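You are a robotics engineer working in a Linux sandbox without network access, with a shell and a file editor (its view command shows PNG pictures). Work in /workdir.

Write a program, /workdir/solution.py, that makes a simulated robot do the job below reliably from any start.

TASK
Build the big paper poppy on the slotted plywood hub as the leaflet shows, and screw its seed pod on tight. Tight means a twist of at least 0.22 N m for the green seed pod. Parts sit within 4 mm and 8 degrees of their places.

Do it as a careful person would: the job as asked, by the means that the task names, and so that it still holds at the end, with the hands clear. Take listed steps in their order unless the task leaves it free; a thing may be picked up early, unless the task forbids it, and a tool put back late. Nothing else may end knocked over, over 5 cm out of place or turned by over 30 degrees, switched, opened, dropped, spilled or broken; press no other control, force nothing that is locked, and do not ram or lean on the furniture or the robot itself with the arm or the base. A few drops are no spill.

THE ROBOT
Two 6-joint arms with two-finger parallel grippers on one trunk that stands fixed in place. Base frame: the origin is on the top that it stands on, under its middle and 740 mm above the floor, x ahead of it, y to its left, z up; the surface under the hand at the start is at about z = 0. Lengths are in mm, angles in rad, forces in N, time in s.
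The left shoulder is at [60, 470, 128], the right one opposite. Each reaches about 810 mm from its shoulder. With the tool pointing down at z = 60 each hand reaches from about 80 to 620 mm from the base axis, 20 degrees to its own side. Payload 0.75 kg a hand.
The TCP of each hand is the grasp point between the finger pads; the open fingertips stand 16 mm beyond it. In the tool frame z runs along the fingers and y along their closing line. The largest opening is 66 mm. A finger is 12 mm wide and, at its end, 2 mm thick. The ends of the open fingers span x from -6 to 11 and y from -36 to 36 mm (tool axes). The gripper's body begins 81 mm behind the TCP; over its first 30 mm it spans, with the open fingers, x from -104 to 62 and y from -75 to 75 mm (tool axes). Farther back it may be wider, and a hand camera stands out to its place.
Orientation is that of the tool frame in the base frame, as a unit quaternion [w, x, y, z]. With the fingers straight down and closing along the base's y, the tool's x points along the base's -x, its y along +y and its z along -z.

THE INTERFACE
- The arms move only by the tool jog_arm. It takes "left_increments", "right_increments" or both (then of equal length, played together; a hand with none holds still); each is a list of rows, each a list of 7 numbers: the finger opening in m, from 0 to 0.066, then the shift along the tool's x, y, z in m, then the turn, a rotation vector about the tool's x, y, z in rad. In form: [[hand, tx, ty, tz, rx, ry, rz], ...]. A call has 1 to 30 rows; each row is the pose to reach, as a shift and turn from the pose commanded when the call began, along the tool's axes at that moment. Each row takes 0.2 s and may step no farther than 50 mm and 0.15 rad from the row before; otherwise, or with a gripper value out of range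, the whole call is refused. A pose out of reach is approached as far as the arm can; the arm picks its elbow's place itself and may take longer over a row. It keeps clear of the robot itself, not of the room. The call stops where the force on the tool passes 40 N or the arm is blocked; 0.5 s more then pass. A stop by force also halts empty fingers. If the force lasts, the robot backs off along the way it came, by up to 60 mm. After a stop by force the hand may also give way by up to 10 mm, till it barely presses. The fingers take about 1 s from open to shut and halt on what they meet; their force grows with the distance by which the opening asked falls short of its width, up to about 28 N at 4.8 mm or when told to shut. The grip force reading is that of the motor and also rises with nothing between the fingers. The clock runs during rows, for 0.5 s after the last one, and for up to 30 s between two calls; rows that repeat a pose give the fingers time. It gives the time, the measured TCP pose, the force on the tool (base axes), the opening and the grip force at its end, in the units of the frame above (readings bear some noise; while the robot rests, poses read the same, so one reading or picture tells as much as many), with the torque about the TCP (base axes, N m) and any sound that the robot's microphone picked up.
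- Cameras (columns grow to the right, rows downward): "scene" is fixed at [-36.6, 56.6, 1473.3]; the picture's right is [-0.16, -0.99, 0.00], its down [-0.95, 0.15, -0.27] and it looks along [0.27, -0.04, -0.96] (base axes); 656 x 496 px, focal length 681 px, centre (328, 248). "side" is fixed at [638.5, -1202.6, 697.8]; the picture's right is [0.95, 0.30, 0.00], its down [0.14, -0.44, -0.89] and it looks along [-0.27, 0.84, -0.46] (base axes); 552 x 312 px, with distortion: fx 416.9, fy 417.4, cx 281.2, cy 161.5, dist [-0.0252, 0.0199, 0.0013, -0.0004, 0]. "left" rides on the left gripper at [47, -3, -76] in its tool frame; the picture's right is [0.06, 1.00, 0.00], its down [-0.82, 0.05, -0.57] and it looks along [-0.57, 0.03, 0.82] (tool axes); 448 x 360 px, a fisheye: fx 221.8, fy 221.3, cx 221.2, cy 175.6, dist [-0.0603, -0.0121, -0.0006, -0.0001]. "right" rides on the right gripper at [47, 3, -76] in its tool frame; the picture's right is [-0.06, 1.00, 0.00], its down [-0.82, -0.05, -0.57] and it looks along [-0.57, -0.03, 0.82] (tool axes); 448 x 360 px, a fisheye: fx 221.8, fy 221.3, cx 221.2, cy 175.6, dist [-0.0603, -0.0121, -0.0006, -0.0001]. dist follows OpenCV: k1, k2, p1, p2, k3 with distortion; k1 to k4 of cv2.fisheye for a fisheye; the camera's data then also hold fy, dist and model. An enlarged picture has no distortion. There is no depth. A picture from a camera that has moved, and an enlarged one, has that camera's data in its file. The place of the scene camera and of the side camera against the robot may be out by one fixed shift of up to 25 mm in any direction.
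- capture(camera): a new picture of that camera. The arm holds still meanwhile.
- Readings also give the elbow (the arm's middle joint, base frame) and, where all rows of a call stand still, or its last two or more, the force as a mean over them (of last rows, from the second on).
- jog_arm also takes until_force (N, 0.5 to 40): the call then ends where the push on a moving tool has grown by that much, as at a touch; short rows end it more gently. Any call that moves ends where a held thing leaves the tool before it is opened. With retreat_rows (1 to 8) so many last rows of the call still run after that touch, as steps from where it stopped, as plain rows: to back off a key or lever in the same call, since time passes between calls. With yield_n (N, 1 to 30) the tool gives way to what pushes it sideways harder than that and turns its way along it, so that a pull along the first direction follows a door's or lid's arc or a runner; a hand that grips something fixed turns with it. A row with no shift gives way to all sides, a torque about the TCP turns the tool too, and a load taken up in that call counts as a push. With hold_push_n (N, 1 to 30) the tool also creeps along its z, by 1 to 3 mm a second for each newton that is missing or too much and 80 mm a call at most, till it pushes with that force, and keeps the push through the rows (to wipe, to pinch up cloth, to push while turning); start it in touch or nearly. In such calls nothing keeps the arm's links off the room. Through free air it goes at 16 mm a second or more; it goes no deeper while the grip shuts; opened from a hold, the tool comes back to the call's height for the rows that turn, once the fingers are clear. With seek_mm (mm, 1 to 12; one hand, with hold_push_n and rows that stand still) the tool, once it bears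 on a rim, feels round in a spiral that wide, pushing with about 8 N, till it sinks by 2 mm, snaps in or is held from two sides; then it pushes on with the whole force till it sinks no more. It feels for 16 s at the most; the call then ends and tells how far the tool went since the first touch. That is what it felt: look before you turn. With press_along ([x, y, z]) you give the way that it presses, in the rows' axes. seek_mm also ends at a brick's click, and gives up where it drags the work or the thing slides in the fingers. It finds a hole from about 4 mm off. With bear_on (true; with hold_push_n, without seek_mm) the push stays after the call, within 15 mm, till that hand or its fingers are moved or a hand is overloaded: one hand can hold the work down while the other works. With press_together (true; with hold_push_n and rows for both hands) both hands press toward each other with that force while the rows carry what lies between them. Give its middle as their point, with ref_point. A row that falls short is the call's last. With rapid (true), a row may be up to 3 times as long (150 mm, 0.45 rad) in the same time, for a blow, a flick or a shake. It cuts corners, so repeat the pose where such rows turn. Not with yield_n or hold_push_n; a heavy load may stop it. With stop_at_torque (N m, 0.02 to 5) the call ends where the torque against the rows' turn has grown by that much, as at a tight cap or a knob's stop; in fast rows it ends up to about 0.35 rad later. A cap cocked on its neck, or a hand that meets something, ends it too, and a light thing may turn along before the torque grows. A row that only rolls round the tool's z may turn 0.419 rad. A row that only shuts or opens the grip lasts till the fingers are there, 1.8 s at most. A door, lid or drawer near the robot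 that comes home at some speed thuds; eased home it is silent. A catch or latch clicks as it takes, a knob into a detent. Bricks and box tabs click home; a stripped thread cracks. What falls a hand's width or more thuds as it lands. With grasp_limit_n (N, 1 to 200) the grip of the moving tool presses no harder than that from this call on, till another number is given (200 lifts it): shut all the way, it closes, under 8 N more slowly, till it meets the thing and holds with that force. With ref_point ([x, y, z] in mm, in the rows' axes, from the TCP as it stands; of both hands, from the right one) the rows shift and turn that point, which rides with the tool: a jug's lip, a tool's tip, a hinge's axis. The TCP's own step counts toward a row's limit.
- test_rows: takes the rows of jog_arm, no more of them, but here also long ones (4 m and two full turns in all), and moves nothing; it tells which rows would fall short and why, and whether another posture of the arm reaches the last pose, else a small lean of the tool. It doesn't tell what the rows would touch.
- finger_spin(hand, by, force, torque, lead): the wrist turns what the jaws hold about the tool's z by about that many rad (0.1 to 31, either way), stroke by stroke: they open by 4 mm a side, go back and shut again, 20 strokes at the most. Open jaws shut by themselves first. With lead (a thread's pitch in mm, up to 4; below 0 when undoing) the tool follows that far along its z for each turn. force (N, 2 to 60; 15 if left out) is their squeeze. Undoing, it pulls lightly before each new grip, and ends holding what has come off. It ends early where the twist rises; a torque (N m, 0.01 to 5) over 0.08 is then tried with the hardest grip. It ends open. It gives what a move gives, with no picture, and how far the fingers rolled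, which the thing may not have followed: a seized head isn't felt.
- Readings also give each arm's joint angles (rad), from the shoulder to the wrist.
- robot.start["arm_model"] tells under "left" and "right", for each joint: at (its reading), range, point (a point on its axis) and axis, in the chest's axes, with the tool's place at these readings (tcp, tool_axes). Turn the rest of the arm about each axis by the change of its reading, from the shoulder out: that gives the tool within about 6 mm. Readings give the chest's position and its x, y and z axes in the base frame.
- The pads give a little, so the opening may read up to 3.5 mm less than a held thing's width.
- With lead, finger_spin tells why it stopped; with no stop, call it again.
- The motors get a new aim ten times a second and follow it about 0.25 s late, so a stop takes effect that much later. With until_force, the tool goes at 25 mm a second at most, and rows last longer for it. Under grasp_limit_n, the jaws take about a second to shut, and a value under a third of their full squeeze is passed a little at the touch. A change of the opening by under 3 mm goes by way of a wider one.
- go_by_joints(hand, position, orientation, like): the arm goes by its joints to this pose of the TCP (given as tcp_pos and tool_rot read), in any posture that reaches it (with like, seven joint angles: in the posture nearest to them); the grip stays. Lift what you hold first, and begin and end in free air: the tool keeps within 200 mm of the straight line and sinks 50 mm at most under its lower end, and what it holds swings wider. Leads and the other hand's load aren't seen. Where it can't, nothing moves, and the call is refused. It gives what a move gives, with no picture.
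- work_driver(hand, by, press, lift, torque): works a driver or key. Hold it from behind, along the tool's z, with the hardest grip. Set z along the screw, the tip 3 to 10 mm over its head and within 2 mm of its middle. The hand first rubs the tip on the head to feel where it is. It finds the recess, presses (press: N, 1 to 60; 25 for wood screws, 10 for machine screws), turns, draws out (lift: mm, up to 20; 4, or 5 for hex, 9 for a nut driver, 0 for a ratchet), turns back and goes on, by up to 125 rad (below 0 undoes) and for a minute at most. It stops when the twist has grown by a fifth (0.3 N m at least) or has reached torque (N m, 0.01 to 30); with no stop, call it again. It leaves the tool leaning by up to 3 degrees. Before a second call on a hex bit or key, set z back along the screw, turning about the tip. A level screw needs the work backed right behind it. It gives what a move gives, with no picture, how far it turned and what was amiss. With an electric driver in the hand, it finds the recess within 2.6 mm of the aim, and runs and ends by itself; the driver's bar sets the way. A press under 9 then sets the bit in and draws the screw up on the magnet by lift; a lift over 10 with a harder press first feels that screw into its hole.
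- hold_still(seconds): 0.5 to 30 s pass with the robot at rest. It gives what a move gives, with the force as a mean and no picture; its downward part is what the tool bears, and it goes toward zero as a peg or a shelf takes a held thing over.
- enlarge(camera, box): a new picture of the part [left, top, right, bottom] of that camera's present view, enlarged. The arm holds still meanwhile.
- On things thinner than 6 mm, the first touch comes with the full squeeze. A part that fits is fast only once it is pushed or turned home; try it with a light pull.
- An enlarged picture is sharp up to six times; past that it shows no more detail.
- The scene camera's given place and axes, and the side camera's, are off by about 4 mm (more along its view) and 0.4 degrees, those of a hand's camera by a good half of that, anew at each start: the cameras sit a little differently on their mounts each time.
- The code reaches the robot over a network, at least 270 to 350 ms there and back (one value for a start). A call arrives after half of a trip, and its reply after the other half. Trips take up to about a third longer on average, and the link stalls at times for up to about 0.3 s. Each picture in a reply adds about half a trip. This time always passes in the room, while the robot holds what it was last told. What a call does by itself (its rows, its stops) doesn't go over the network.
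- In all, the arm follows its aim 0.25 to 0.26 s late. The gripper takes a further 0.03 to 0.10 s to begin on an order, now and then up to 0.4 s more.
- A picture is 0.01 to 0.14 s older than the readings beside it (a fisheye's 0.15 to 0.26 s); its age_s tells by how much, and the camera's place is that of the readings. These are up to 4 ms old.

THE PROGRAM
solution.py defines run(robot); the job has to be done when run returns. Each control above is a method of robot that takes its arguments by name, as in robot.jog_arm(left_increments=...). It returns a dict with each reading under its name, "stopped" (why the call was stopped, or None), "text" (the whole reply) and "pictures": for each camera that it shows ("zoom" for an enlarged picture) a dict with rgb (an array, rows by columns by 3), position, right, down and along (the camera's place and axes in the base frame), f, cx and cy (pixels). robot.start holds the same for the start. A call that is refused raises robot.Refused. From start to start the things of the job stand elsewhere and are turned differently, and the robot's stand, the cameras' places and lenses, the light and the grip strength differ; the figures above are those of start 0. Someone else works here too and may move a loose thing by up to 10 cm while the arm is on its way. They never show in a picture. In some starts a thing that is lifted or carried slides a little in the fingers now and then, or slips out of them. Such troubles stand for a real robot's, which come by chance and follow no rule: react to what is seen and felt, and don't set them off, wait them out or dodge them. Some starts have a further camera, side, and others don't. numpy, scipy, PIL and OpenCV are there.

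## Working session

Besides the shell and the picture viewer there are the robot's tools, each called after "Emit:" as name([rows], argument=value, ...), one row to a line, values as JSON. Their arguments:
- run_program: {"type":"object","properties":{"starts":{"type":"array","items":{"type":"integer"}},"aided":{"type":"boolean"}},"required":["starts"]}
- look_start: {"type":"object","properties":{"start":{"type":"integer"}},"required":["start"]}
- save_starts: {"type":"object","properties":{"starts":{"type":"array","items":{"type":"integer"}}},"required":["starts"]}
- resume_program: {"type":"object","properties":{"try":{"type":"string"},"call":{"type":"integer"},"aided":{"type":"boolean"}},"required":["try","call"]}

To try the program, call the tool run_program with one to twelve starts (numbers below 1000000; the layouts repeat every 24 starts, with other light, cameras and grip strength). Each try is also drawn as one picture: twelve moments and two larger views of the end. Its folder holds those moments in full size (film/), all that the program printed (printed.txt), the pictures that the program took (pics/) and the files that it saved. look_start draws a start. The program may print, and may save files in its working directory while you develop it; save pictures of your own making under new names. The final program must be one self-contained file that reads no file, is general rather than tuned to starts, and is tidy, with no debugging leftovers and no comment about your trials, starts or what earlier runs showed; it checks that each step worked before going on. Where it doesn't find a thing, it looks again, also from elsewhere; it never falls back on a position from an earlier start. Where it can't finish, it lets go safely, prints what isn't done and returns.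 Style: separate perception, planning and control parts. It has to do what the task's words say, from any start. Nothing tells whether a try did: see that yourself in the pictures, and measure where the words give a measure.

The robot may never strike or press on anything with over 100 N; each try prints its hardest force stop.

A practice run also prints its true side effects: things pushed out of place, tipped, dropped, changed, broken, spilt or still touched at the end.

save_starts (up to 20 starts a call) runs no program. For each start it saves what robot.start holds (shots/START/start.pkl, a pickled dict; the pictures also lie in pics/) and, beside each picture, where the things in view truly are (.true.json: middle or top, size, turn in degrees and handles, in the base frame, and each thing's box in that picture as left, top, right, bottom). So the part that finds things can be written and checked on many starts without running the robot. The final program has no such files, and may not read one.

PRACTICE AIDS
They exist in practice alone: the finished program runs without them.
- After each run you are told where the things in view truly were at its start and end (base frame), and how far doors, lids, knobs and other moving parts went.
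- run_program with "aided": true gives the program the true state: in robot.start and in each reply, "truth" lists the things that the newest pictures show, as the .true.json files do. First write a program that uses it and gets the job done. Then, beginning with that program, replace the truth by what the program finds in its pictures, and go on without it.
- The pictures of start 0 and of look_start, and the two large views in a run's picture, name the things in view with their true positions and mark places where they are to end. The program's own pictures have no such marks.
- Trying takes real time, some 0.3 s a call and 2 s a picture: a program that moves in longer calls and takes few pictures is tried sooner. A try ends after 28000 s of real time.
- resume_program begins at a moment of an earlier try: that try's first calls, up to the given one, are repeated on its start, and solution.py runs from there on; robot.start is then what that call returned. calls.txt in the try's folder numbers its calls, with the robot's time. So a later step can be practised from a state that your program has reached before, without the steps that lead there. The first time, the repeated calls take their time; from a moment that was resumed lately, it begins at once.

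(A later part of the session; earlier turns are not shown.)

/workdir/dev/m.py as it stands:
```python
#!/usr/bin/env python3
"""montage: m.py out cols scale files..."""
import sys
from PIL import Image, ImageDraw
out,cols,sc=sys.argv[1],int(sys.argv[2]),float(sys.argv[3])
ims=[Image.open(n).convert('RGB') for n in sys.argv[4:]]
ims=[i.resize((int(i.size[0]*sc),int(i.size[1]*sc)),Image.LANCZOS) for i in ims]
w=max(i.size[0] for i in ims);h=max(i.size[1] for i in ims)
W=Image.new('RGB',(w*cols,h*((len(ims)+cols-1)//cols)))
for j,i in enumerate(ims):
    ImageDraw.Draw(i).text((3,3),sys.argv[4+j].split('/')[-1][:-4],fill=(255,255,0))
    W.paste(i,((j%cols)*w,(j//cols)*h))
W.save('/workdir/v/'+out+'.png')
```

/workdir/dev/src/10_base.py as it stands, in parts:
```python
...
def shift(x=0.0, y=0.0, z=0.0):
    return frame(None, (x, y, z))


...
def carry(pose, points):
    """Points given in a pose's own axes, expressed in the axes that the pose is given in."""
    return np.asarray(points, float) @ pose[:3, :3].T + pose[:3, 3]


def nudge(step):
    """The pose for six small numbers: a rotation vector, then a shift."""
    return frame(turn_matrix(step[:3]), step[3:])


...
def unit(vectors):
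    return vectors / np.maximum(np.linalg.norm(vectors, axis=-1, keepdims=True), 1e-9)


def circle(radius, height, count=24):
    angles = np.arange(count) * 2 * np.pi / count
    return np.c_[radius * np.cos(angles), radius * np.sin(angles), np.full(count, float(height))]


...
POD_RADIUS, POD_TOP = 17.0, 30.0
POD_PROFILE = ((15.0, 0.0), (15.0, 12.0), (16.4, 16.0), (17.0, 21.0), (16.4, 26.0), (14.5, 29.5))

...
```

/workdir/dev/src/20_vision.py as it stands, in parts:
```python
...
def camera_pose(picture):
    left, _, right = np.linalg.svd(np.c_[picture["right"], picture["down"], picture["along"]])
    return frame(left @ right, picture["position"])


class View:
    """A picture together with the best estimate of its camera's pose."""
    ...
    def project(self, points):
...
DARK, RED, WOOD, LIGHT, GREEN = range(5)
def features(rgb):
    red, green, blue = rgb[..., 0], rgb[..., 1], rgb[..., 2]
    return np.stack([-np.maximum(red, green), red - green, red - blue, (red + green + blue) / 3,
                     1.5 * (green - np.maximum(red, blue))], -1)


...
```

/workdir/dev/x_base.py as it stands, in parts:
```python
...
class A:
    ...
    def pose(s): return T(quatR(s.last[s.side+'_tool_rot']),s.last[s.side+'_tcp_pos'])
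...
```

View /workdir/v/a.png

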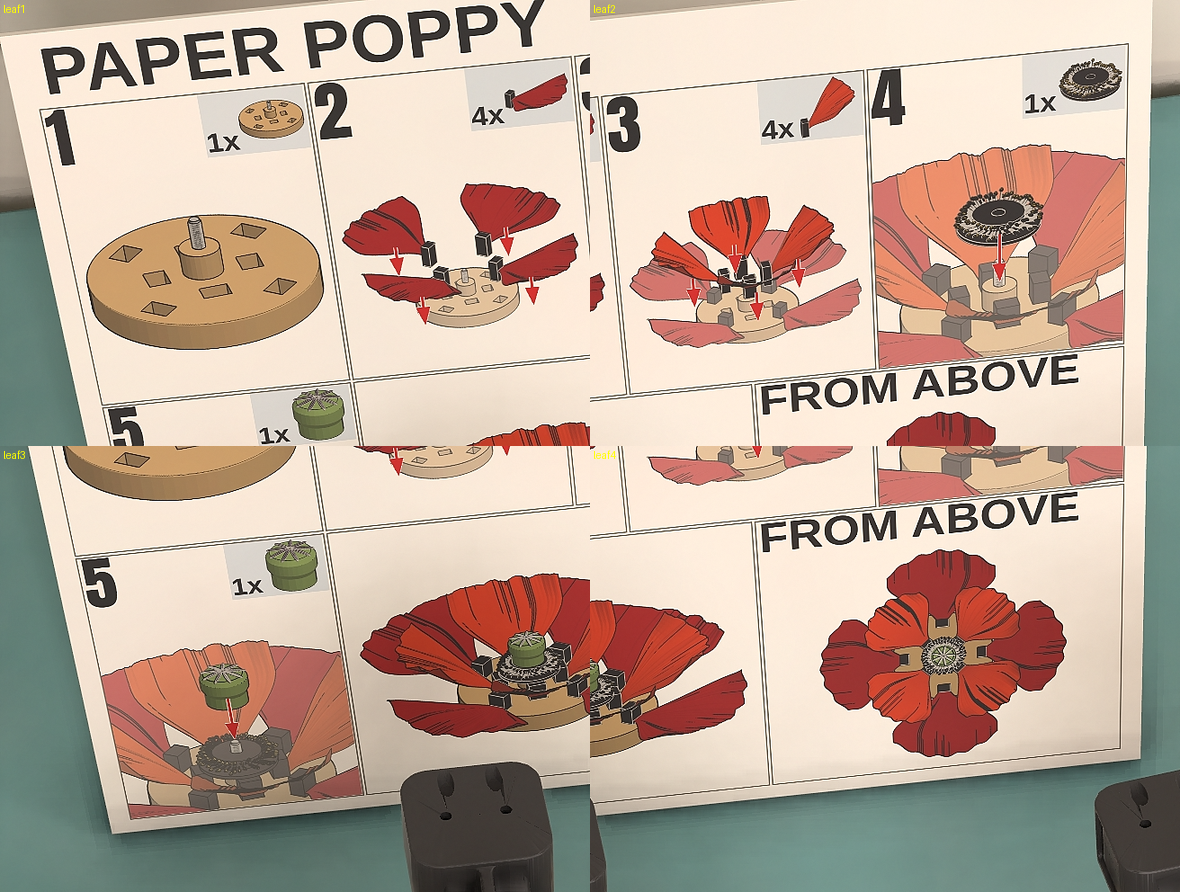

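```bash
cd /workdir; python3 dev/m.py a 3 0.6 runs/006_start0/pod0.png runs/006_start0/pod1.png runs/015_start1/pod0.jpg runs/015_start1/pod1.jpg runs/019_start1/pod3.jpg runs/019_start1/pod10.jpg;  python3 -c "
import pickle
L=pickle.load(open('runs/006_start0/log.pkl','rb'));print(type(L),len(L)); 
k=list(L.keys()) if isinstance(L,dict) else None; print(k); print({a:(type(b) if not hasattr(b,'shape') else b.shape) for a,b in L['pod0'].items()} if k else L[0])"; cat dev/fit1.py | head -40
```

```text
<class 'list'> 46
None
('start', {'stopped': None, 'text': 'clock: 0.0\nleft_tcp_pos: [345.1, 70.1, 212.0]\nleft_tool_rot: [-0.007, 0.003, 1.0, 0.01]\nleft_ft_force: [0.6, -0.8, 0.2]\nleft_moment: [0.01, 0.0, 0.04]\nleft_opening: 66.0\nleft_gripper_force: 0.0\nleft_joint angles: [0.951, 0.52, 0.0, 0.874, 0.002, 1.772, 0.944]\nleft_elbow: [177.2, 309.1, 359.8]\nright_tcp_pos: [317.3, -155.2, 213.8]\nright_tool_rot: [-0.006, -0.002, 1.0, -0.007]\nright_ft_force: [0.4, 0.2, -0.1]\nright_moment: [-0.01, 0.0, -0.01]\nright_opening: 66.0\nright_gripper_force: 0.1\nright_joint angles: [0.885, 0.175, 0.0, 1.396, 0.002, 1.592, 0.878]\nright_elbow: [131.5, -384.0, 412.3]\nchest position: [0.1, 0.0, 128.0]\nchest axes: [[1.0, -0.0002, 0.0], [0.0002, 1.0, 0.0], [0.0, 0.0, 1.0]]', 'clock': 0.0, 'left_tcp_pos': [345.1, 70.1, 212.0], 'left_tool_rot': [-0.007, 0.003, 1.0, 0.01], 'left_ft_force': [0.6, -0.8, 0.2], 'left_moment': [0.01, 0.0, 0.04], 'left_opening': 66.0, 'left_gripper_force': 0.0, 'left_joint angles': [0.951, 0.52, 0.0, 0.874, 0.002, 1.772, 0.944], 'left_elbow': [177.2, 309.1, 359.8], 'right_tcp_pos': [317.3, -155.2, 213.8], 'right_tool_rot': [-0.006, -0.002, 1.0, -0.007], 'right_ft_force': [0.4, 0.2, -0.1], 'right_moment': [-0.01, 0.0, -0.01], 'right_opening': 66.0, 'right_gripper_force':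 0.1, 'right_joint angles': [0.885, 0.175, 0.0, 1.396, 0.002, 1.592, 0.878], 'right_elbow': [131.5, -384.0, 412.3], 'chest position': [0.1, 0.0, 128.0], 'chest axes': [[1.0, -0.0002, 0.0], [0.0002, 1.0, 0.0], [0.0, 0.0, 1.0]], 'truth': [{'name': 'slotted plywood hub', 'centre': [425.0, -102.0, 30.0], 'size': [136.0, 136.0, 60.0], 'yaw': 90.0, 'tilt': 0, 'foot_top_z': [0.0, 60.0]}, {'name': 'large red petal', 'centre': [220.0, 317.0, 36.0], 'size': [117.0, 142.0, 57.0], 'yaw': 104.0, 'tilt': 5, 'foot_top_z': [2.0, 70.0]}, {'name': 'large red petal', 'centre': [519.0, 356.0, 8.0], 'size': [117.0, 142.0, 57.0], 'yaw': 90.0, 'tilt': 22, 'foot_top_z': [-40.0, 57.0]}, {'name': 'large red petal', 'centre': [255.0, 175.0, 36.0], 'size': [117.0, 142.0, 57.0], 'yaw': 104.0, 'tilt': 5, 'foot_top_z': [2.0, 70.0]}, {'name': 'large red petal', 'centre': [439.0, 183.0, 22.0], 'size': [117.0, 142.0, 57.0], 'yaw': -162.0, 'tilt': 23, 'foot_top_z': [-39.0, 84.0]}, {'name': 'small orange petal', 'centre': [271.0, -9.0, 9.0], 'size': [97.0, 104.0, 89.0], 'yaw': -7.0, 'tilt': 41, 'foot_top_z': [-57.0, 74.0]}, {'name': 'small orange petal', 'centre': [478.0, -261.0, 9.0], 'size': [97.0, 104.0, 89.0], 'yaw': -78.0, 'tilt': 41, 'foot_top_z': [-57.0, 74.0]}, {'name': 'small orange petal', 'centre': [50.0, -302.0, 9.0], 'size': [97.0, 104.0, 89.0], 'yaw': -123.0, 'tilt': 41, 'foot_top_z': [-57.0, 74.0]}, {'name': 'small orange petal', 'centre': [515.0, -406.0, 9.0], 'size': [97.0, 104.0, 89.0], 'yaw': -104.0, 'tilt': 41, 'foot_top_z': [-57.0, 74.0]}, {'name': 'black stamen ring', 'centre': [440.0, 27.0, 6.0], 'size': [58.0, 58.0, 12.0], 'yaw': 145.0, 'tilt': 0, 'foot_top_z': [0.0, 12.0]}, {'name': 'green seed pod', 'centre': [180.0, -105.0, 15.0], 'size': [34.0, 34.0, 30.0], 'yaw': -108.0, 'tilt':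 0, 'foot_top_z': [0.0, 30.0]}, {'name': 'large petal board', 'centre': [334.0, 214.0, 14.0], 'size': [196.0, 222.0, 27.0], 'yaw': -76.0, 'tilt': 0, 'foot_top_z': [0.0, 27.0]}, {'name': 'small petal board', 'centre': [354.0, -304.0, 14.0], 'size': [178.0, 188.0, 27.0], 'yaw': -90.0, 'tilt': 0, 'foot_top_z': [0.0, 27.0]}, {'name': 'leaflet', 'centre': [682.0, 4.0, 133.0], 'size': [420.0, 193.0, 265.0], 'yaw': -92.0, 'tilt': 0, 'foot_top_z': [0.0, 265.0]}], 'pictures': {'scene': {'position': array([ -36.6,   56.6, 1473.3]), 'right': array([-0.1569, -0.9876,  0.    ]), 'down': array([-0.9512,  0.1511, -0.269 ]), 'along': array([ 0.2656, -0.0422, -0.9631]), 'f': 681.4, 'cx': 328.0, 'cy': 248.0, 'age_s': 0.025, 'rgb': array([[[249, 234, 216],
        [250, 235, 217],
        [252, 236, 218],
        ...,
        [253, 239, 221],
        [251, 237, 219],
        [252, 238, 220]],

       [[249, 234, 215],
        [249, 234, 215],
        [249, 234, 216],
        ...,
        [251, 237, 220],
        [253, 239, 221],
        [253, 239, 221]],

       [[247, 233, 215],
        [249, 235, 216],
        [248, 234, 215],
        ...,
        [252, 238, 220],
        [252, 239, 220],
        [253, 239, 220]],

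       ...,

       [[170, 158, 144],
        [176, 163, 151],
        [180, 166, 155],
        ...,
        [255, 255, 255],
        [254, 255, 255],
        [254, 255, 255]],

       [[169, 158, 145],
        [171, 159, 148],
        [185, 172, 161],
        ...,
        [255, 255, 255],
        [254, 255, 255],
        [254, 255, 255]],

       [[167, 156, 144],
        [170, 160, 148],
        [178, 166, 155],
        ...,
        [255, 255, 255],
        [254, 254, 255],
        [255, 255, 255]]], shape=(496, 656, 3), dtype=uint8)}, 'right': {'position': array([ 270.7, -152.4,  289.8]), 'right': array([ 0.0552,  0.9983, -0.016 ]), 'down': array([ 0.8242, -0.0365,  0.5651]), 'along': array([ 0.5635, -0.0444, -0.8249]), 'f': 221.8, 'cx': 221.2, 'cy': 175.6, 'fy': 221.3, 'dist': array([-0.0603, -0.0121, -0.0006, -0.0001]), 'model': 'fisheye', 'age_s': 0.24, 'rgb': array([[[1, 0, 0],
        [0, 0, 0],
        [1, 0, 1],
        ...,
        [0, 0, 0],
        [0, 0, 0],
        [0, 0, 1]],

       [[0, 0, 0],
        [0, 0, 0],
        [1, 0, 0],
        ...,
        [1, 1, 1],
        [1, 1, 1],
        [0, 0, 0]],

       [[0, 0, 0],
        [0, 0, 0],
        [0, 0, 0],
        ...,
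        [1, 1, 0],
        [1, 0, 0],
        [1, 1, 1]],

       ...,

       [[1, 1, 1],
        [2, 1, 1],
        [0, 0, 0],
        ...,
        [0, 0, 0],
        [1, 1, 1],
        [1, 0, 0]],

       [[0, 0, 0],
        [1, 1, 0],
        [0, 0, 0],
        ...,
        [0, 0, 0],
        [1, 1, 1],
        [0, 0, 1]],

       [[0, 0, 0],
        [1, 0, 0],
        [2, 2, 1],
        ...,
        [0, 1, 0],
        [0, 0, 0],
        [0, 0, 1]]], shape=(360, 448, 3), dtype=uint8)}, 'left': {'position': array([299.5,  65.6, 287. ]), 'right': array([-0.0517,  0.9985,  0.0189]), 'down': array([0.825 , 0.032 , 0.5642]), 'along': array([ 0.5628,  0.0448, -0.8254]), 'f': 221.8, 'cx': 221.2, 'cy': 175.6, 'fy': 221.3, 'dist': array([-0.0603, -0.0121, -0.0006, -0.0001]), 'model': 'fisheye', 'age_s': 0.209, 'rgb': array([[[0, 0, 1],
        [0, 1, 0],
        [0, 0, 0],
        ...,
        [0, 0, 0],
        [0, 0, 1],
        [0, 1, 1]],

       [[0, 0, 1],
        [0, 0, 0],
        [0, 0, 0],
        ...,
        [0, 0, 0],
        [0, 0, 1],
        [0, 0, 0]],

       [[0, 0, 0],
        [0, 0, 0],
        [0, 0, 0],
        ...,
        [0, 1, 1],
        [1, 1, 1],
        [0, 0, 0]],

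       ...,

       [[0, 0, 0],
        [0, 0, 0],
        [0, 0, 0],
        ...,
        [0, 0, 0],
        [0, 0, 0],
        [0, 0, 0]],

       [[0, 0, 0],
        [0, 0, 0],
        [0, 1, 0],
        ...,
        [0, 0, 0],
        [0, 0, 0],
        [0, 0, 0]],

       [[0, 0, 0],
        [0, 0, 0],
        [0, 0, 0],
        ...,
        [1, 0, 0],
        [0, 0, 0],
        [0, 0, 0]]], shape=(360, 448, 3), dtype=uint8)}, 'side': {'position': array([  638.5, -1202.6,   697.8]), 'right': array([0.9535, 0.3013, 0.    ]), 'down': array([ 0.1401, -0.4433, -0.8854]), 'along': array([-0.2668,  0.8442, -0.4649]), 'f': 416.9, 'cx': 281.2, 'cy': 161.5, 'fy': 417.4, 'dist': array([-0.0252,  0.0199,  0.0013, -0.0004,  0.    ]), 'model': 'radial', 'age_s': 0.022, 'rgb': array([[[229, 202, 179],
        [228, 202, 179],
        [227, 202, 179],
        ...,
        [253, 234, 213],
        [255, 236, 215],
        [255, 234, 213]],

       [[229, 203, 179],
        [227, 202, 179],
        [227, 202, 179],
        ...,
        [255, 236, 214],
        [255, 236, 214],
        [255, 236, 214]],

       [[227, 202, 178],
        [227, 202, 179],
        [226, 202, 178],
        ...,
        [255, 235, 214],
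        [255, 236, 215],
        [255, 236, 214]],

       ...,

       [[255, 235, 213],
        [255, 235, 213],
        [253, 234, 212],
        ...,
        [255, 240, 219],
        [255, 240, 218],
        [255, 241, 220]],

       [[255, 236, 214],
        [255, 236, 215],
        [254, 234, 213],
        ...,
        [255, 241, 219],
        [255, 241, 218],
        [254, 240, 219]],

       [[255, 235, 215],
        [255, 235, 215],
        [255, 235, 215],
        ...,
        [255, 241, 218],
        [255, 242, 219],
        [255, 241, 219]]], shape=(312, 552, 3), dtype=uint8)}}, 'arm_model': {'left': {'at': [0.95086, 0.51941, 0.0, 0.87458, 0.00157, 1.77186, 0.9437], 'range': [[-3.05433, 3.05433], [-1.81514, 1.22173], [0.0, 0.0], [0.03491, 3.10669], [-3.05433, 3.05433], [-1.8326, 2.19911], [-3.05433, 3.05433]], 'point': [[60.0, 470.0, -48.0], [60.0, 470.0, 0.0], [60.0, 470.0, 0.0], [176.5, 306.7, 230.9], [290.9, 146.5, 266.1], [348.1, 66.4, 283.7], [346.5, 68.3, 179.0]], 'axis': [[0.0, 0.0, -1.0], [0.8139, 0.581, 0.0], [0.0, 0.0, 0.0], [0.8139, 0.581, 0.0], [-0.5719, 0.8012, -0.176], [0.8141, 0.5808, -0.0015], [0.0153, -0.0188, 0.9997]], 'slides': [False, False, False, False, False, False, False], 'tcp': [345.1, 70.1, 84.0], 'tool_axes': [[-0.9999, 0.0066, 0.0146], [0.0068, 0.9998, 0.0187], [-0.0145, 0.0188, -0.9997]]}, 'right': {'at': [0.88488, 0.17401, 0.0, 1.39644, 0.00122, 1.59122, 0.87825], 'range': [[-3.05433, 3.05433], [-1.81514, 1.22173], [0.0, 0.0], [0.03491, 3.10669], [-3.05433, 3.05433], [-1.8326, 2.19911], [-3.05433, 3.05433]], 'point': [[60.0, -470.0, -48.0], [60.0, -470.0, 0.0], [60.0, -470.0, 0.0], [130.0, -384.4, 285.2], [256.7, -229.7, 285.3], [320.1, -152.3, 285.3], [318.7, -153.8, 180.6]], 'axis': [[0.0, 0.0, 1.0], [-0.7738, 0.6334, 0.0], [0.0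, 0.0, 0.0], [-0.7738, 0.6334, 0.0], [0.6334, 0.7738, 0.0004], [-0.7738, 0.6334, 0.0012], [-0.0136, -0.0146, -0.9998]], 'slides': [False, False, False, False, False, False, False], 'tcp': [317.4, -155.2, 85.6], 'tool_axes': [[-0.9999, -0.0056, 0.0129], [-0.0058, 0.9999, -0.0145], [-0.0128, -0.0146, -0.9998]]}}}, {})
import sys
src=open('/workdir/dev/fit0.py').read().split("if __name__")[0]; exec(src); exec(open('/workdir/dev/x_kin.py').read())
from scipy.spatial import cKDTree
from scipy.interpolate import CubicSpline
L={n:(r,k) for n,r,k in pickle.load(open('/workdir/runs/006_start0/log.pkl','rb'))}
kind=sys.argv[1]; side='right' if kind=='s' else 'left'
names=[n for n in L if n.startswith(kind+'p') and n!='lpp0']
if kind=='s':
    W=T(Rz(np.radians(-7))@Ry(np.radians(41)),[271,-9,9])@T(p=[-42.5,0,-44.5]); root,cor,tip=[6,8,25],[65,51,88],[91,0,80]
else:
    W=T(Rz(np.radians(90))@Ry(np.radians(22)),[519,356,8])@T(p=[-52.5,0,-28.5]); root,cor,tip=[6,8,20],[88,68,55],[111,0,42]
root,cor,tip=map(np.array,(root,cor,tip))
S0=np.array([root+(cor-root)*u for u in np.linspace(0,1,9)]);F0=np.array([cor+(tip-cor)*[1-(1-u)**2,u,1-(1-u)**2] for u in (.33,.66,1)])
if kind=='s':
    S0=np.array([[5.9, 8.3, 19.1], [14.4, 14.3, 28.0], [23.3, 23.9, 36.6], [30.7, 33.1, 44.1], [37.4, 41.5, 51.9], [44.2, 48.0, 59.9], [49.7, 51.0, 67.2], [55.8, 51.5, 76.2], [63.2, 51.6, 86.5]]);F0=np.array([[78.3, 35.5, 81.6], [85.7, 18.6, 78.3], [88.0, -0.0, 76.9]])
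else:
    S0=np.array([[6,9,20],[16,18,24],[26,29,27.4],[35,41,32],[44,53,36],[54,64,41],[65,70,47],[74,70.5,52],[79,69,56]]);F0=np.array([[94,50,50],[105,26,46],[108,0,44.7]])
V=[]
for n in names:
    p=L[n][0]['pictures']['zoom'];im=cv2.GaussianBlur(p['rgb'].astype('f4'),(0,0),.6); rd=L[n][1]['rd']
    a=np.delete(rd[side+'_joint angles'],2)*SG[side]; C=camT(p)
    f=(im[...,1]-im[...,0]); m=(f<8).astype('u1'); m=cv2.morphologyEx(m,cv2.MORPH_OPEN,np.ones((3,3)))
    _,lab=cv2.connectedComponents(m); u=pin(p,ap(np.linalg.inv(C)@W,np.array([[25.,0,32]])))[0].astype(int); u=np.clip(u,0,447)
    red=(f<-60); l=np.bincount(lab[red]).argmax() if n[2]!='p' else lab[224,224]
    c=max(cv2.findContours((lab==l).astype('u1'),cv2.RETR_EXTERNAL,cv2.CHAIN_APPROX_NONE)[0],key=len)[:,0].astype(float)+.5
    from scipy.ndimage import gaussian_filter1d as g1
    cs=g1(c,1.5,axis=0,mode='wrap');t=np.roll(cs,-1,0)-np.roll(cs,1,0);nn=np.c_[-t[:,1],t[:,0]];nn/=np.linalg.norm(nn,axis=1)[:,None]+1e-9
    s=np.arange(-4,4.01,.25);pr=samp(im[...,1].copy(),cs[:,None]+nn[:,None]*s[None,:,None]);d=abs(pr[:,3:]-pr[:,:-3]);w=np.maximum(d-.6*d.max(1)[:,None],0)+1e-9
    c=cs+nn*((w*(s[3:]+s[:-3])/2).sum(1)/w.sum(1))[:,None]
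    ok=(c>4).all(1)&(c<444).all(1)
    if n=='lp0': ok&=~((c[:,1]>325)&(c[:,0]<150))
    V.append(dict(n=n,p=p,a=a,E=np.linalg.inv(fk(side,a))@C,c=c[ok][::3],nn=nn[ok][::3]))
def model(x):
    w,t,h=x[:3];S=x[3:30].reshape(9,3);F=x[30:39].reshape(3,3)*[[1,1,1],[1,1,1],[1,0,1]];mir=np.array([1,-1,1])
    s=CubicSpline(np.linspace(0,1,9),S)(np.linspace(0,1,120));f=CubicSpline(np.linspace(0,1,7),np.r_[S[-1:],F,F[1::-1]*mir,S[-1:]*mir])(np.linspace(0,1,200))
    b=x[37];B=np.array([[i*(t/2-b*(m!=0)),j*(w/2-b*(m!=1)),h/2+k*(h/2-b*(m!=2))] for i in(-1,1) for j in(-1,1) for k in(-1,1) for m in range(3)]); return B,s,f,S,F
def pose(x,j):
    d=x[51+6*j:57+6*j];v=V[j]
    return np.linalg.inv(fk(side,v['a']+x[39:45]/100)@v['E']@T(rv(d[:3]/100),d[3:]))@W@T(rv(x[45:48]/100),x[48:51])
def polys(x,j):
```

View /workdir/v/a.png

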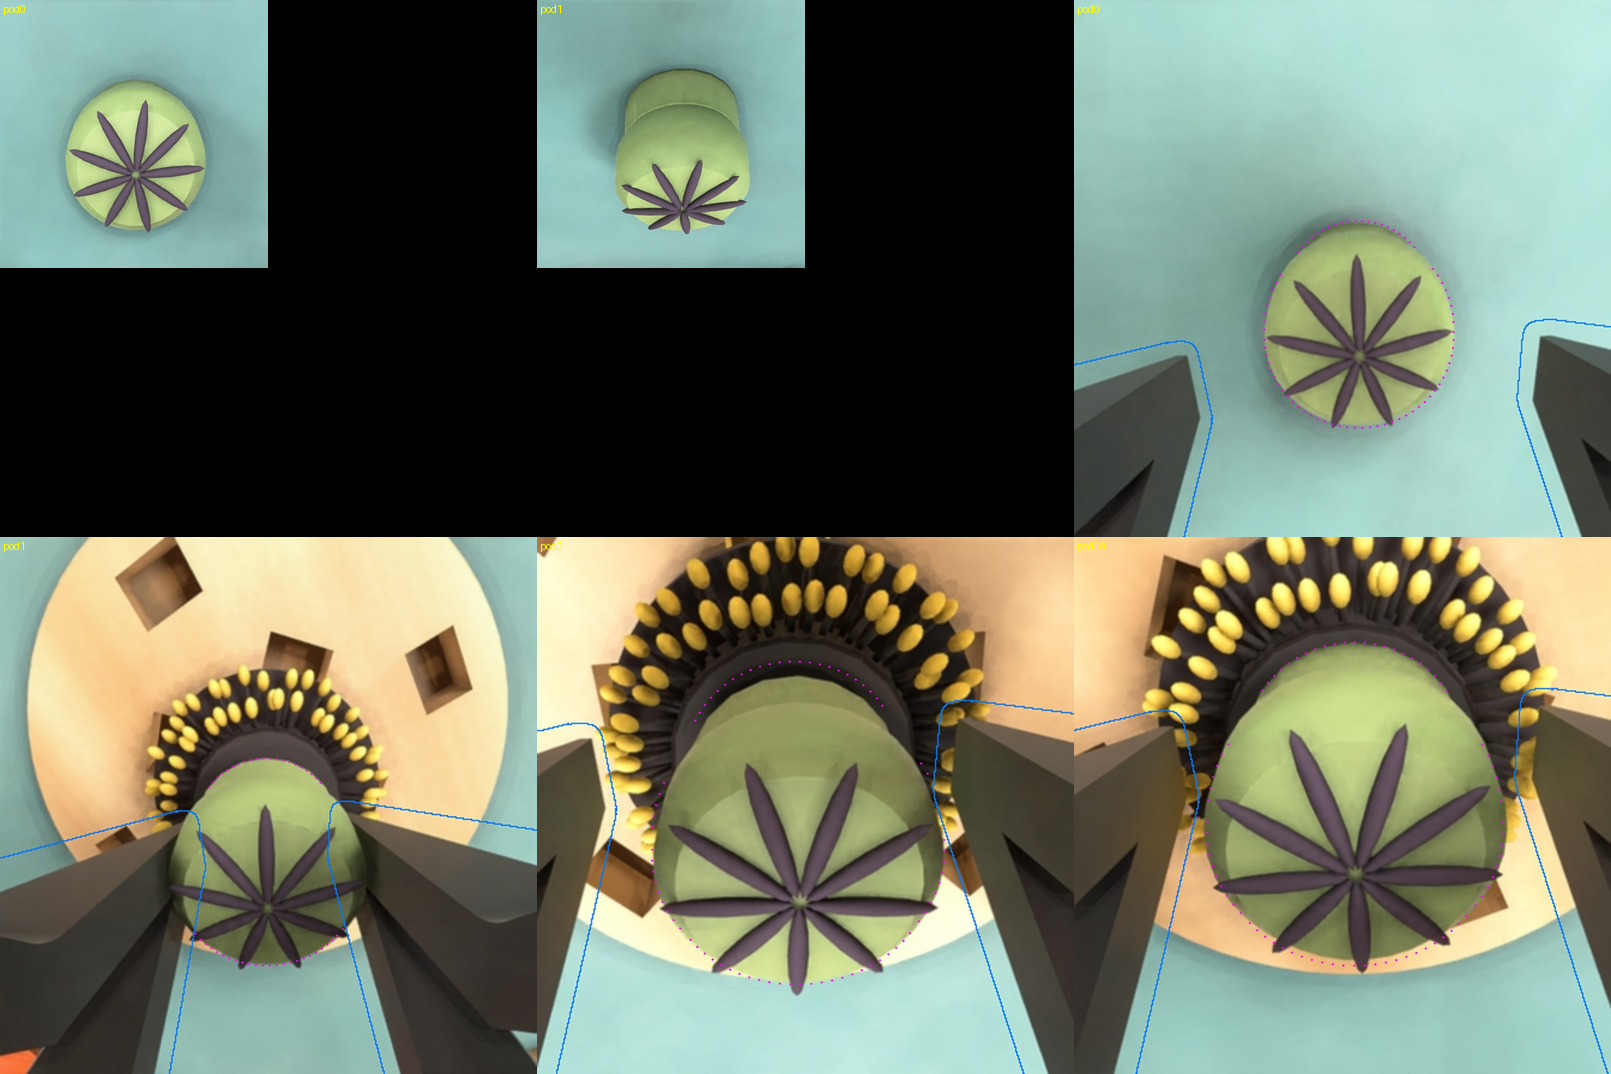

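```bash
cd /workdir/dev; cat > lib.py <<'EOF'
import glob
for _f in sorted(glob.glob('/workdir/dev/src/*.py'))+['/workdir/dev/dbg.py']:
    exec(compile(open(_f).read(),_f,'exec'))
EOF
cat > fit6.py <<'EOF'
exec(open('/workdir/dev/lib.py').read())
L={n:(r,k) for n,r,k in pickle.load(open('/workdir/runs/006_start0/log.pkl','rb'))}
ims=[]
for n in ('pod0','pod1'):
    p=L[n][0]['pictures']['zoom'];v=View(p,camera_pose(p))
    g=features(v.rgb)[...,GREEN]; g=v.rgb[...,1]-v.rgb[...,2]
    m=((v.rgb[...,1]-v.rgb[...,2]>22)|(v.rgb[...,0]>v.rgb[...,1]-8)).astype('u1');m=cv2.morphologyEx(m,cv2.MORPH_CLOSE,np.ones((5,5)));m=cv2.morphologyEx(m,cv2.MORPH_OPEN,cv2.getStructuringElement(cv2.MORPH_ELLIPSE,(25,25)))
    c=max(cv2.findContours(m,cv2.RETR_EXTERNAL,cv2.CHAIN_APPROX_NONE)[0],key=len)[:,0].astype(float)
    star={'pod0':(226.5,291.5),'pod1':(243,349)}[n]
    print(n,v.pose[:3,3],v.focal)
    # star centre ray at z=30.3
    d=v.pose[:3,:3]@np.r_[(np.array(star)-v.centre)/v.focal,1];X=v.pose[:3,3]+d*(30-v.pose[2,3])/d[2];print(X,np.degrees(np.arccos(-unit(d)[2])))
    im=cv2.resize(v.rgb.astype('u1'),None,fx=2.5,fy=2.5,interpolation=cv2.INTER_CUBIC)
    for (r,h),col in zip(((15,0),(15,9),(16.3,13),(17,19),(16.4,25),(14.5,29)),((255,0,0),(0,0,255),(255,255,0),(255,0,255),(0,255,255),(255,255,255))):
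        for q in (v.project(circle(r,h,72)+(*X[:2],0))+.5)*2.5: cv2.circle(im,(int(q[0]*8),int(q[1]*8)),10,col,-1,cv2.LINE_AA,3)
    ims.append(im[230:1030,200:950])
Image.fromarray(np.hstack(ims)).save('/workdir/v/a.png')
EOF
python3 fit6.py
```

```text
pod0 [ 131.1 -101.4  162.1] [990.8 990.8]
[ 181.6 -104.4   30. ] 20.95477351457707
pod1 [  92.6 -192.2  111.1] [968.7 968.7]
[181.21 -98.46  30.  ] 57.84210843974968
```

View /workdir/v/a.png

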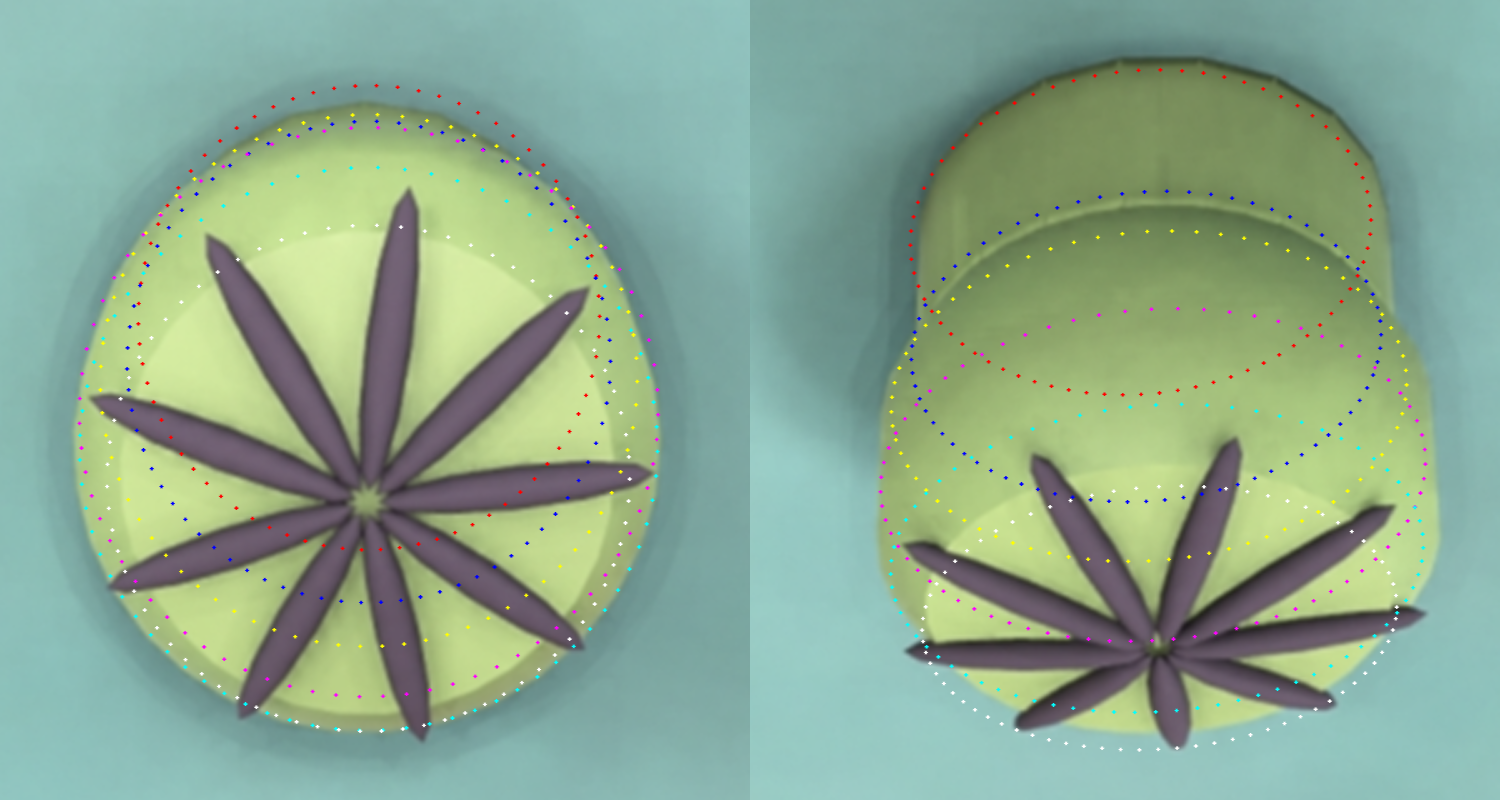

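```bash
cd /workdir/dev; cat > fit6.py <<'EOF'
exec(open('/workdir/dev/lib.py').read())
L={n:(r,k) for n,r,k in pickle.load(open('/workdir/runs/006_start0/log.pkl','rb'))}
def px(pts,off): return (np.array(pts,float)-(off,0)+(200,230)+.5)/2.5-.5
M={'pod0':dict(top=px([(365,229),(240,262),(120,480),(612,480),(605,420),(500,272),(365,716),(520,658),(210,657)],0),seam=np.zeros((0,2)),star=px([(367,501)],0),
   sil=px([(365,102),(300,112),(430,112),(215,160),(520,162),(140,240),(595,240),(90,350),(645,350),(74,450),(658,450),(90,550),(640,550),(160,650),(600,620),(300,722),(365,733),(480,706)],0)),
   'pod1':dict(top=px([(1150,464),(1060,474),(1290,487),(970,512),(1350,520)],750),seam=px([(1150,202),(1040,220),(1290,227),(950,280),(1360,275)],750),star=px([(1156,648)],750),
   sil=px([(1120,58),(1200,58),(1045,78),(1278,76),(980,115),(1335,110),(935,170),(1375,160),(918,250),(1391,250),(917,300),(1393,305),(895,360),(1420,355),(882,430),(1433,430),(877,530),(1440,530),(890,595),(1425,588),(990,700),(1110,732),(1250,722)],750))}
V={}
for n in M:
    p=L[n][0]['pictures']['zoom'];V[n]=View(p,camera_pose(p))
H=np.array([0,9,13,19,25,28.5])
def prof(x): return [(x[0],0),(x[0],x[1]),(x[2],13),(x[3],19),(x[4],25),(x[5],x[6])]
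def res(x):
    r=[(x[3]-17)*10,(x[7]-30)*3,(x[6]-28.5)*.5]
    for j,n in enumerate(M):
        d=x[8+6*j:14+6*j];pose=shift(181,-104,0)@nudge(d*[.01,.01,.01,1,1,1]);v=V[n];r+=list(d/[5,5,.1,10,10,8])
        C=[v.project(carry(pose,circle(a,h,360))) for a,h in prof(x)]
        mask=[cv2.convexHull(np.r_[C[0],C[1]].astype('f4')),cv2.convexHull(np.concatenate(C[1:]).astype('f4'))]
        r+=[max(cv2.pointPolygonTest(m,tuple(q),True) for m in mask) for q in M[n]['sil']]
        r+=[cv2.pointPolygonTest(C[-1].astype('f4'),tuple(q),True) for q in M[n]['top']]+[cv2.pointPolygonTest(C[1].astype('f4'),tuple(q),True) for q in M[n]['seam']]
        r+=list(v.project(carry(pose,(0,0,x[7])))-M[n]['star'][0])
    return np.array(r)
s=least_squares(res,np.r_[15,9,16.3,17,16.4,14,28.5,30,np.zeros(12)+.01],diff_step=1e-3,x_scale=1,jac=lambda x:np.stack([(res(x+e*.03)-res(x-e*.03))/.06 for e in np.eye(20)],1));print(s.x,s.fun.std());print(s.fun)
EOF
python3 fit6.py
```

```text
[14.89 10.78 16.4  17.07 16.75 13.98 28.01 30.5  -0.09 -2.56  0.    2.   -0.56 -2.09  4.57  1.26 -0.   -2.48  4.14  2.02] 0.7326445111604892
[ 0.65  1.51 -0.25 -0.02 -0.51  0.    0.2  -0.06 -0.26  0.36  0.17  0.77 -0.3   0.21 -0.56 -1.01  0.77 -0.06 -0.61 -0.62 -1.61 -1.1   0.04 -0.8   1.76  0.32  1.67 -0.25 -0.58  0.33  0.06  0.75  1.28
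 -1.39  0.33  0.56 -0.72 -0.53  0.91  0.25 -0.   -0.25  0.41  0.25  0.4   0.64  0.47 -0.25 -0.13 -0.34 -0.31 -0.04 -0.98 -0.   -0.53  0.32  0.21 -0.58  0.4  -0.07  0.35 -1.63  1.91  0.74 -0.89  0.37
  0.05  0.58 -0.59  0.68 -1.84  0.09  0.54 -0.96  0.5  -0.62  0.44 -0.65 -0.57]
```

```bash
cd /workdir/dev; python3 - <<'EOF'
import re
s=open('src/10_base.py').read()
s=s.replace("POD_PROFILE = ((15.0, 0.0), (15.0, 12.0), (16.4, 16.0), (17.0, 21.0), (16.4, 26.0), (14.5, 29.5))","POD_PROFILE = ((14.9, 0.0), (14.9, 10.8), (16.4, 13.0), (17.0, 19.0), (16.7, 25.0), (14.0, 28.2))")
open('src/10_base.py','w').write(s)
EOF
cat > col.py <<'EOF'
exec(open('/workdir/dev/lib.py').read())
rows=[];tiles=[]
for n in range(24):
    st=pickle.load(open(f'/workdir/shots/{n}/start.pkl','rb'))
    out=[]
    for cam in ('scene','left','right'):
        rgb=cv2.GaussianBlur(st['pictures'][cam]['rgb'].astype('f4'),(0,0),.8)
        h,s,v=cv2.split(cv2.cvtColor(rgb/255,cv2.COLOR_RGB2HSV));h=(h+60)%360-60
        t=(h>125)&(h<215)&(s>.1)&(v>.25)
        p=(h>-25)&(h<27)&(s>.55)&(v>.45)
        p=cv2.erode(p.astype('u1'),np.ones((5,5)))>0
        hist=np.histogram(h[p],np.arange(-10,27,1.5))[0]
        out.append('%s %s'%(np.median(rgb[t],0).astype(int),''.join(' .:*#'[int(np.ceil(4*c/max(hist.max(),1)-.15))] for c in hist)))
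    print('%2d'%n,st['pictures']['scene']['position'].astype(int),'|'.join(out))
EOF
python3 col.py
```

```text
 0 [ -36   56 1473] [133 170 161]        #*  .. .......   |[136 173 164]       .#.   .  ......   |[163 215 208]       :#:...*..::::*:.  
 1 [ -40 -324 1453] [130 172 165]       .#.  .. ......    |[134 179 176]       :#    .     ..    |[154 196 186]        #*...:..:**##*.  
 2 [ 117 -166 1161] [118 157 156]      .#*   . ...:::.    |[125 157 152]       :#.               |[129 169 167]       *#...*..::****:   
 3 [ 111  117 1150] [116 146 136]        *#. .. ......    |[139 184 175]       .#.               |[165 215 204]         .. .....:***###*
 4 [-144  137 1433] [120 153 144]        #*.. ........    |[130 160 151]        #:.              |[162 210 202]        ..:..:...:*#*:.  
 5 [  98  141 1152] [134 171 162]       .#:  .   .....    |[182 220 201]        .#:  ...         |[173 203 185]        .#:..:...:::*::. 
 6 [  86  358 1097] [66 84 73]         *:    .:*##.    |[160 209 191]        .#.   .          |[151 192 173]         ::...:.:**##*:. 
 7 [  91  186 1136] [ 87 116 107]        :#   . ......    |[158 201 187]        *#   ..          |[129 167 158]        ::...:..:*##*.   
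 8 [-189  -81 1416] [136 174 160]        :#.  . .......   |[150 187 165]         ##.  .    ...   |[145 183 164]         *#..**.:**##*:. 
 9 [  48 -318 1190] [ 96 137 138]      .#:   .  ...:::    |[143 193 189]       *#                |[107 145 140]       .#.......::***.   
10 [ 105  266 1146] [128 159 141]         #:  .  .....    |[162 199 177]         ##....          |[149 185 165]         *#..::..:**#**. 
11 [ 113  170 1187] [115 153 143]        *#   . ......    |[120 156 144]        :#.   .  ....    |[135 171 161]         ..  ...**##*:.  
12 [ 173  150 1187] [127 172 165]       .#.  .. .......   |[111 150 141]        ##   .           |[128 176 168]        :#...::::*###*.  
13 [-129   41 1523] [124 160 149]        ##.  . ....:...  |[132 170 157]        :#.  .           |[161 209 197]        ##...* ...::**#:.
14 [-177   55 1372] [110 152 153]      .#*.  .  ...::.    |[114 149 144]       :#.               |[124 166 168]      .#*...: ...::.     
15 [  74  353 1129] [114 149 141]        #*     ......    |[149 185 170]        :#      .....    |[139 181 176]       *#....:.:**##*.   
16 [-173   58 1119] [181 242 244]      :#*   ...     .....|[126 168 166]       *#                |[108 143 139]       .#...#:..:*##:    
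17 [ 129  329 1143] [123 160 153]       .#.     .......   |[147 192 183]       .#:   .           |[161 205 192]        *#...:....:::.   
18 [ 298   32 1201] [106 135 128]       .##  . ..:::.     |[135 169 161]       .#.               |[128 164 158]       .#:......::::.    
19 [ -25 -107 1108] [149 194 190]        ##. ...........  |[163 213 207]       .#:               |[140 181 173]        .#:..*..:**#*:.  
20 [ -58  157 1497] [125 164 154]        #*   . ......    |[136 172 159]        *#....   ...     |[137 181 167]         *...*..:*###.   
21 [  73  102 1129] [113 146 139]       .#*  .. .......   |[134 170 163]       :#.  .            |[119 168 168]      .#:...:..:**###:   
22 [  95  268 1121] [117 154 148]       .#:   . ......    |[130 170 161]       .#*   .           |[170 211 196]        :#...:....:::**::
23 [  42  225 1146] [136 169 157]        :#. .. ......    |[132 168 160]       .#.               |[150 200 193]       .#:...*:.**###*.  
```

```bash
cd /workdir; python3 dev/m.py a 3 0.8 shots/{6,16,18,9,19,7}/pics/000_scene.png
```

```text
(no output)
```

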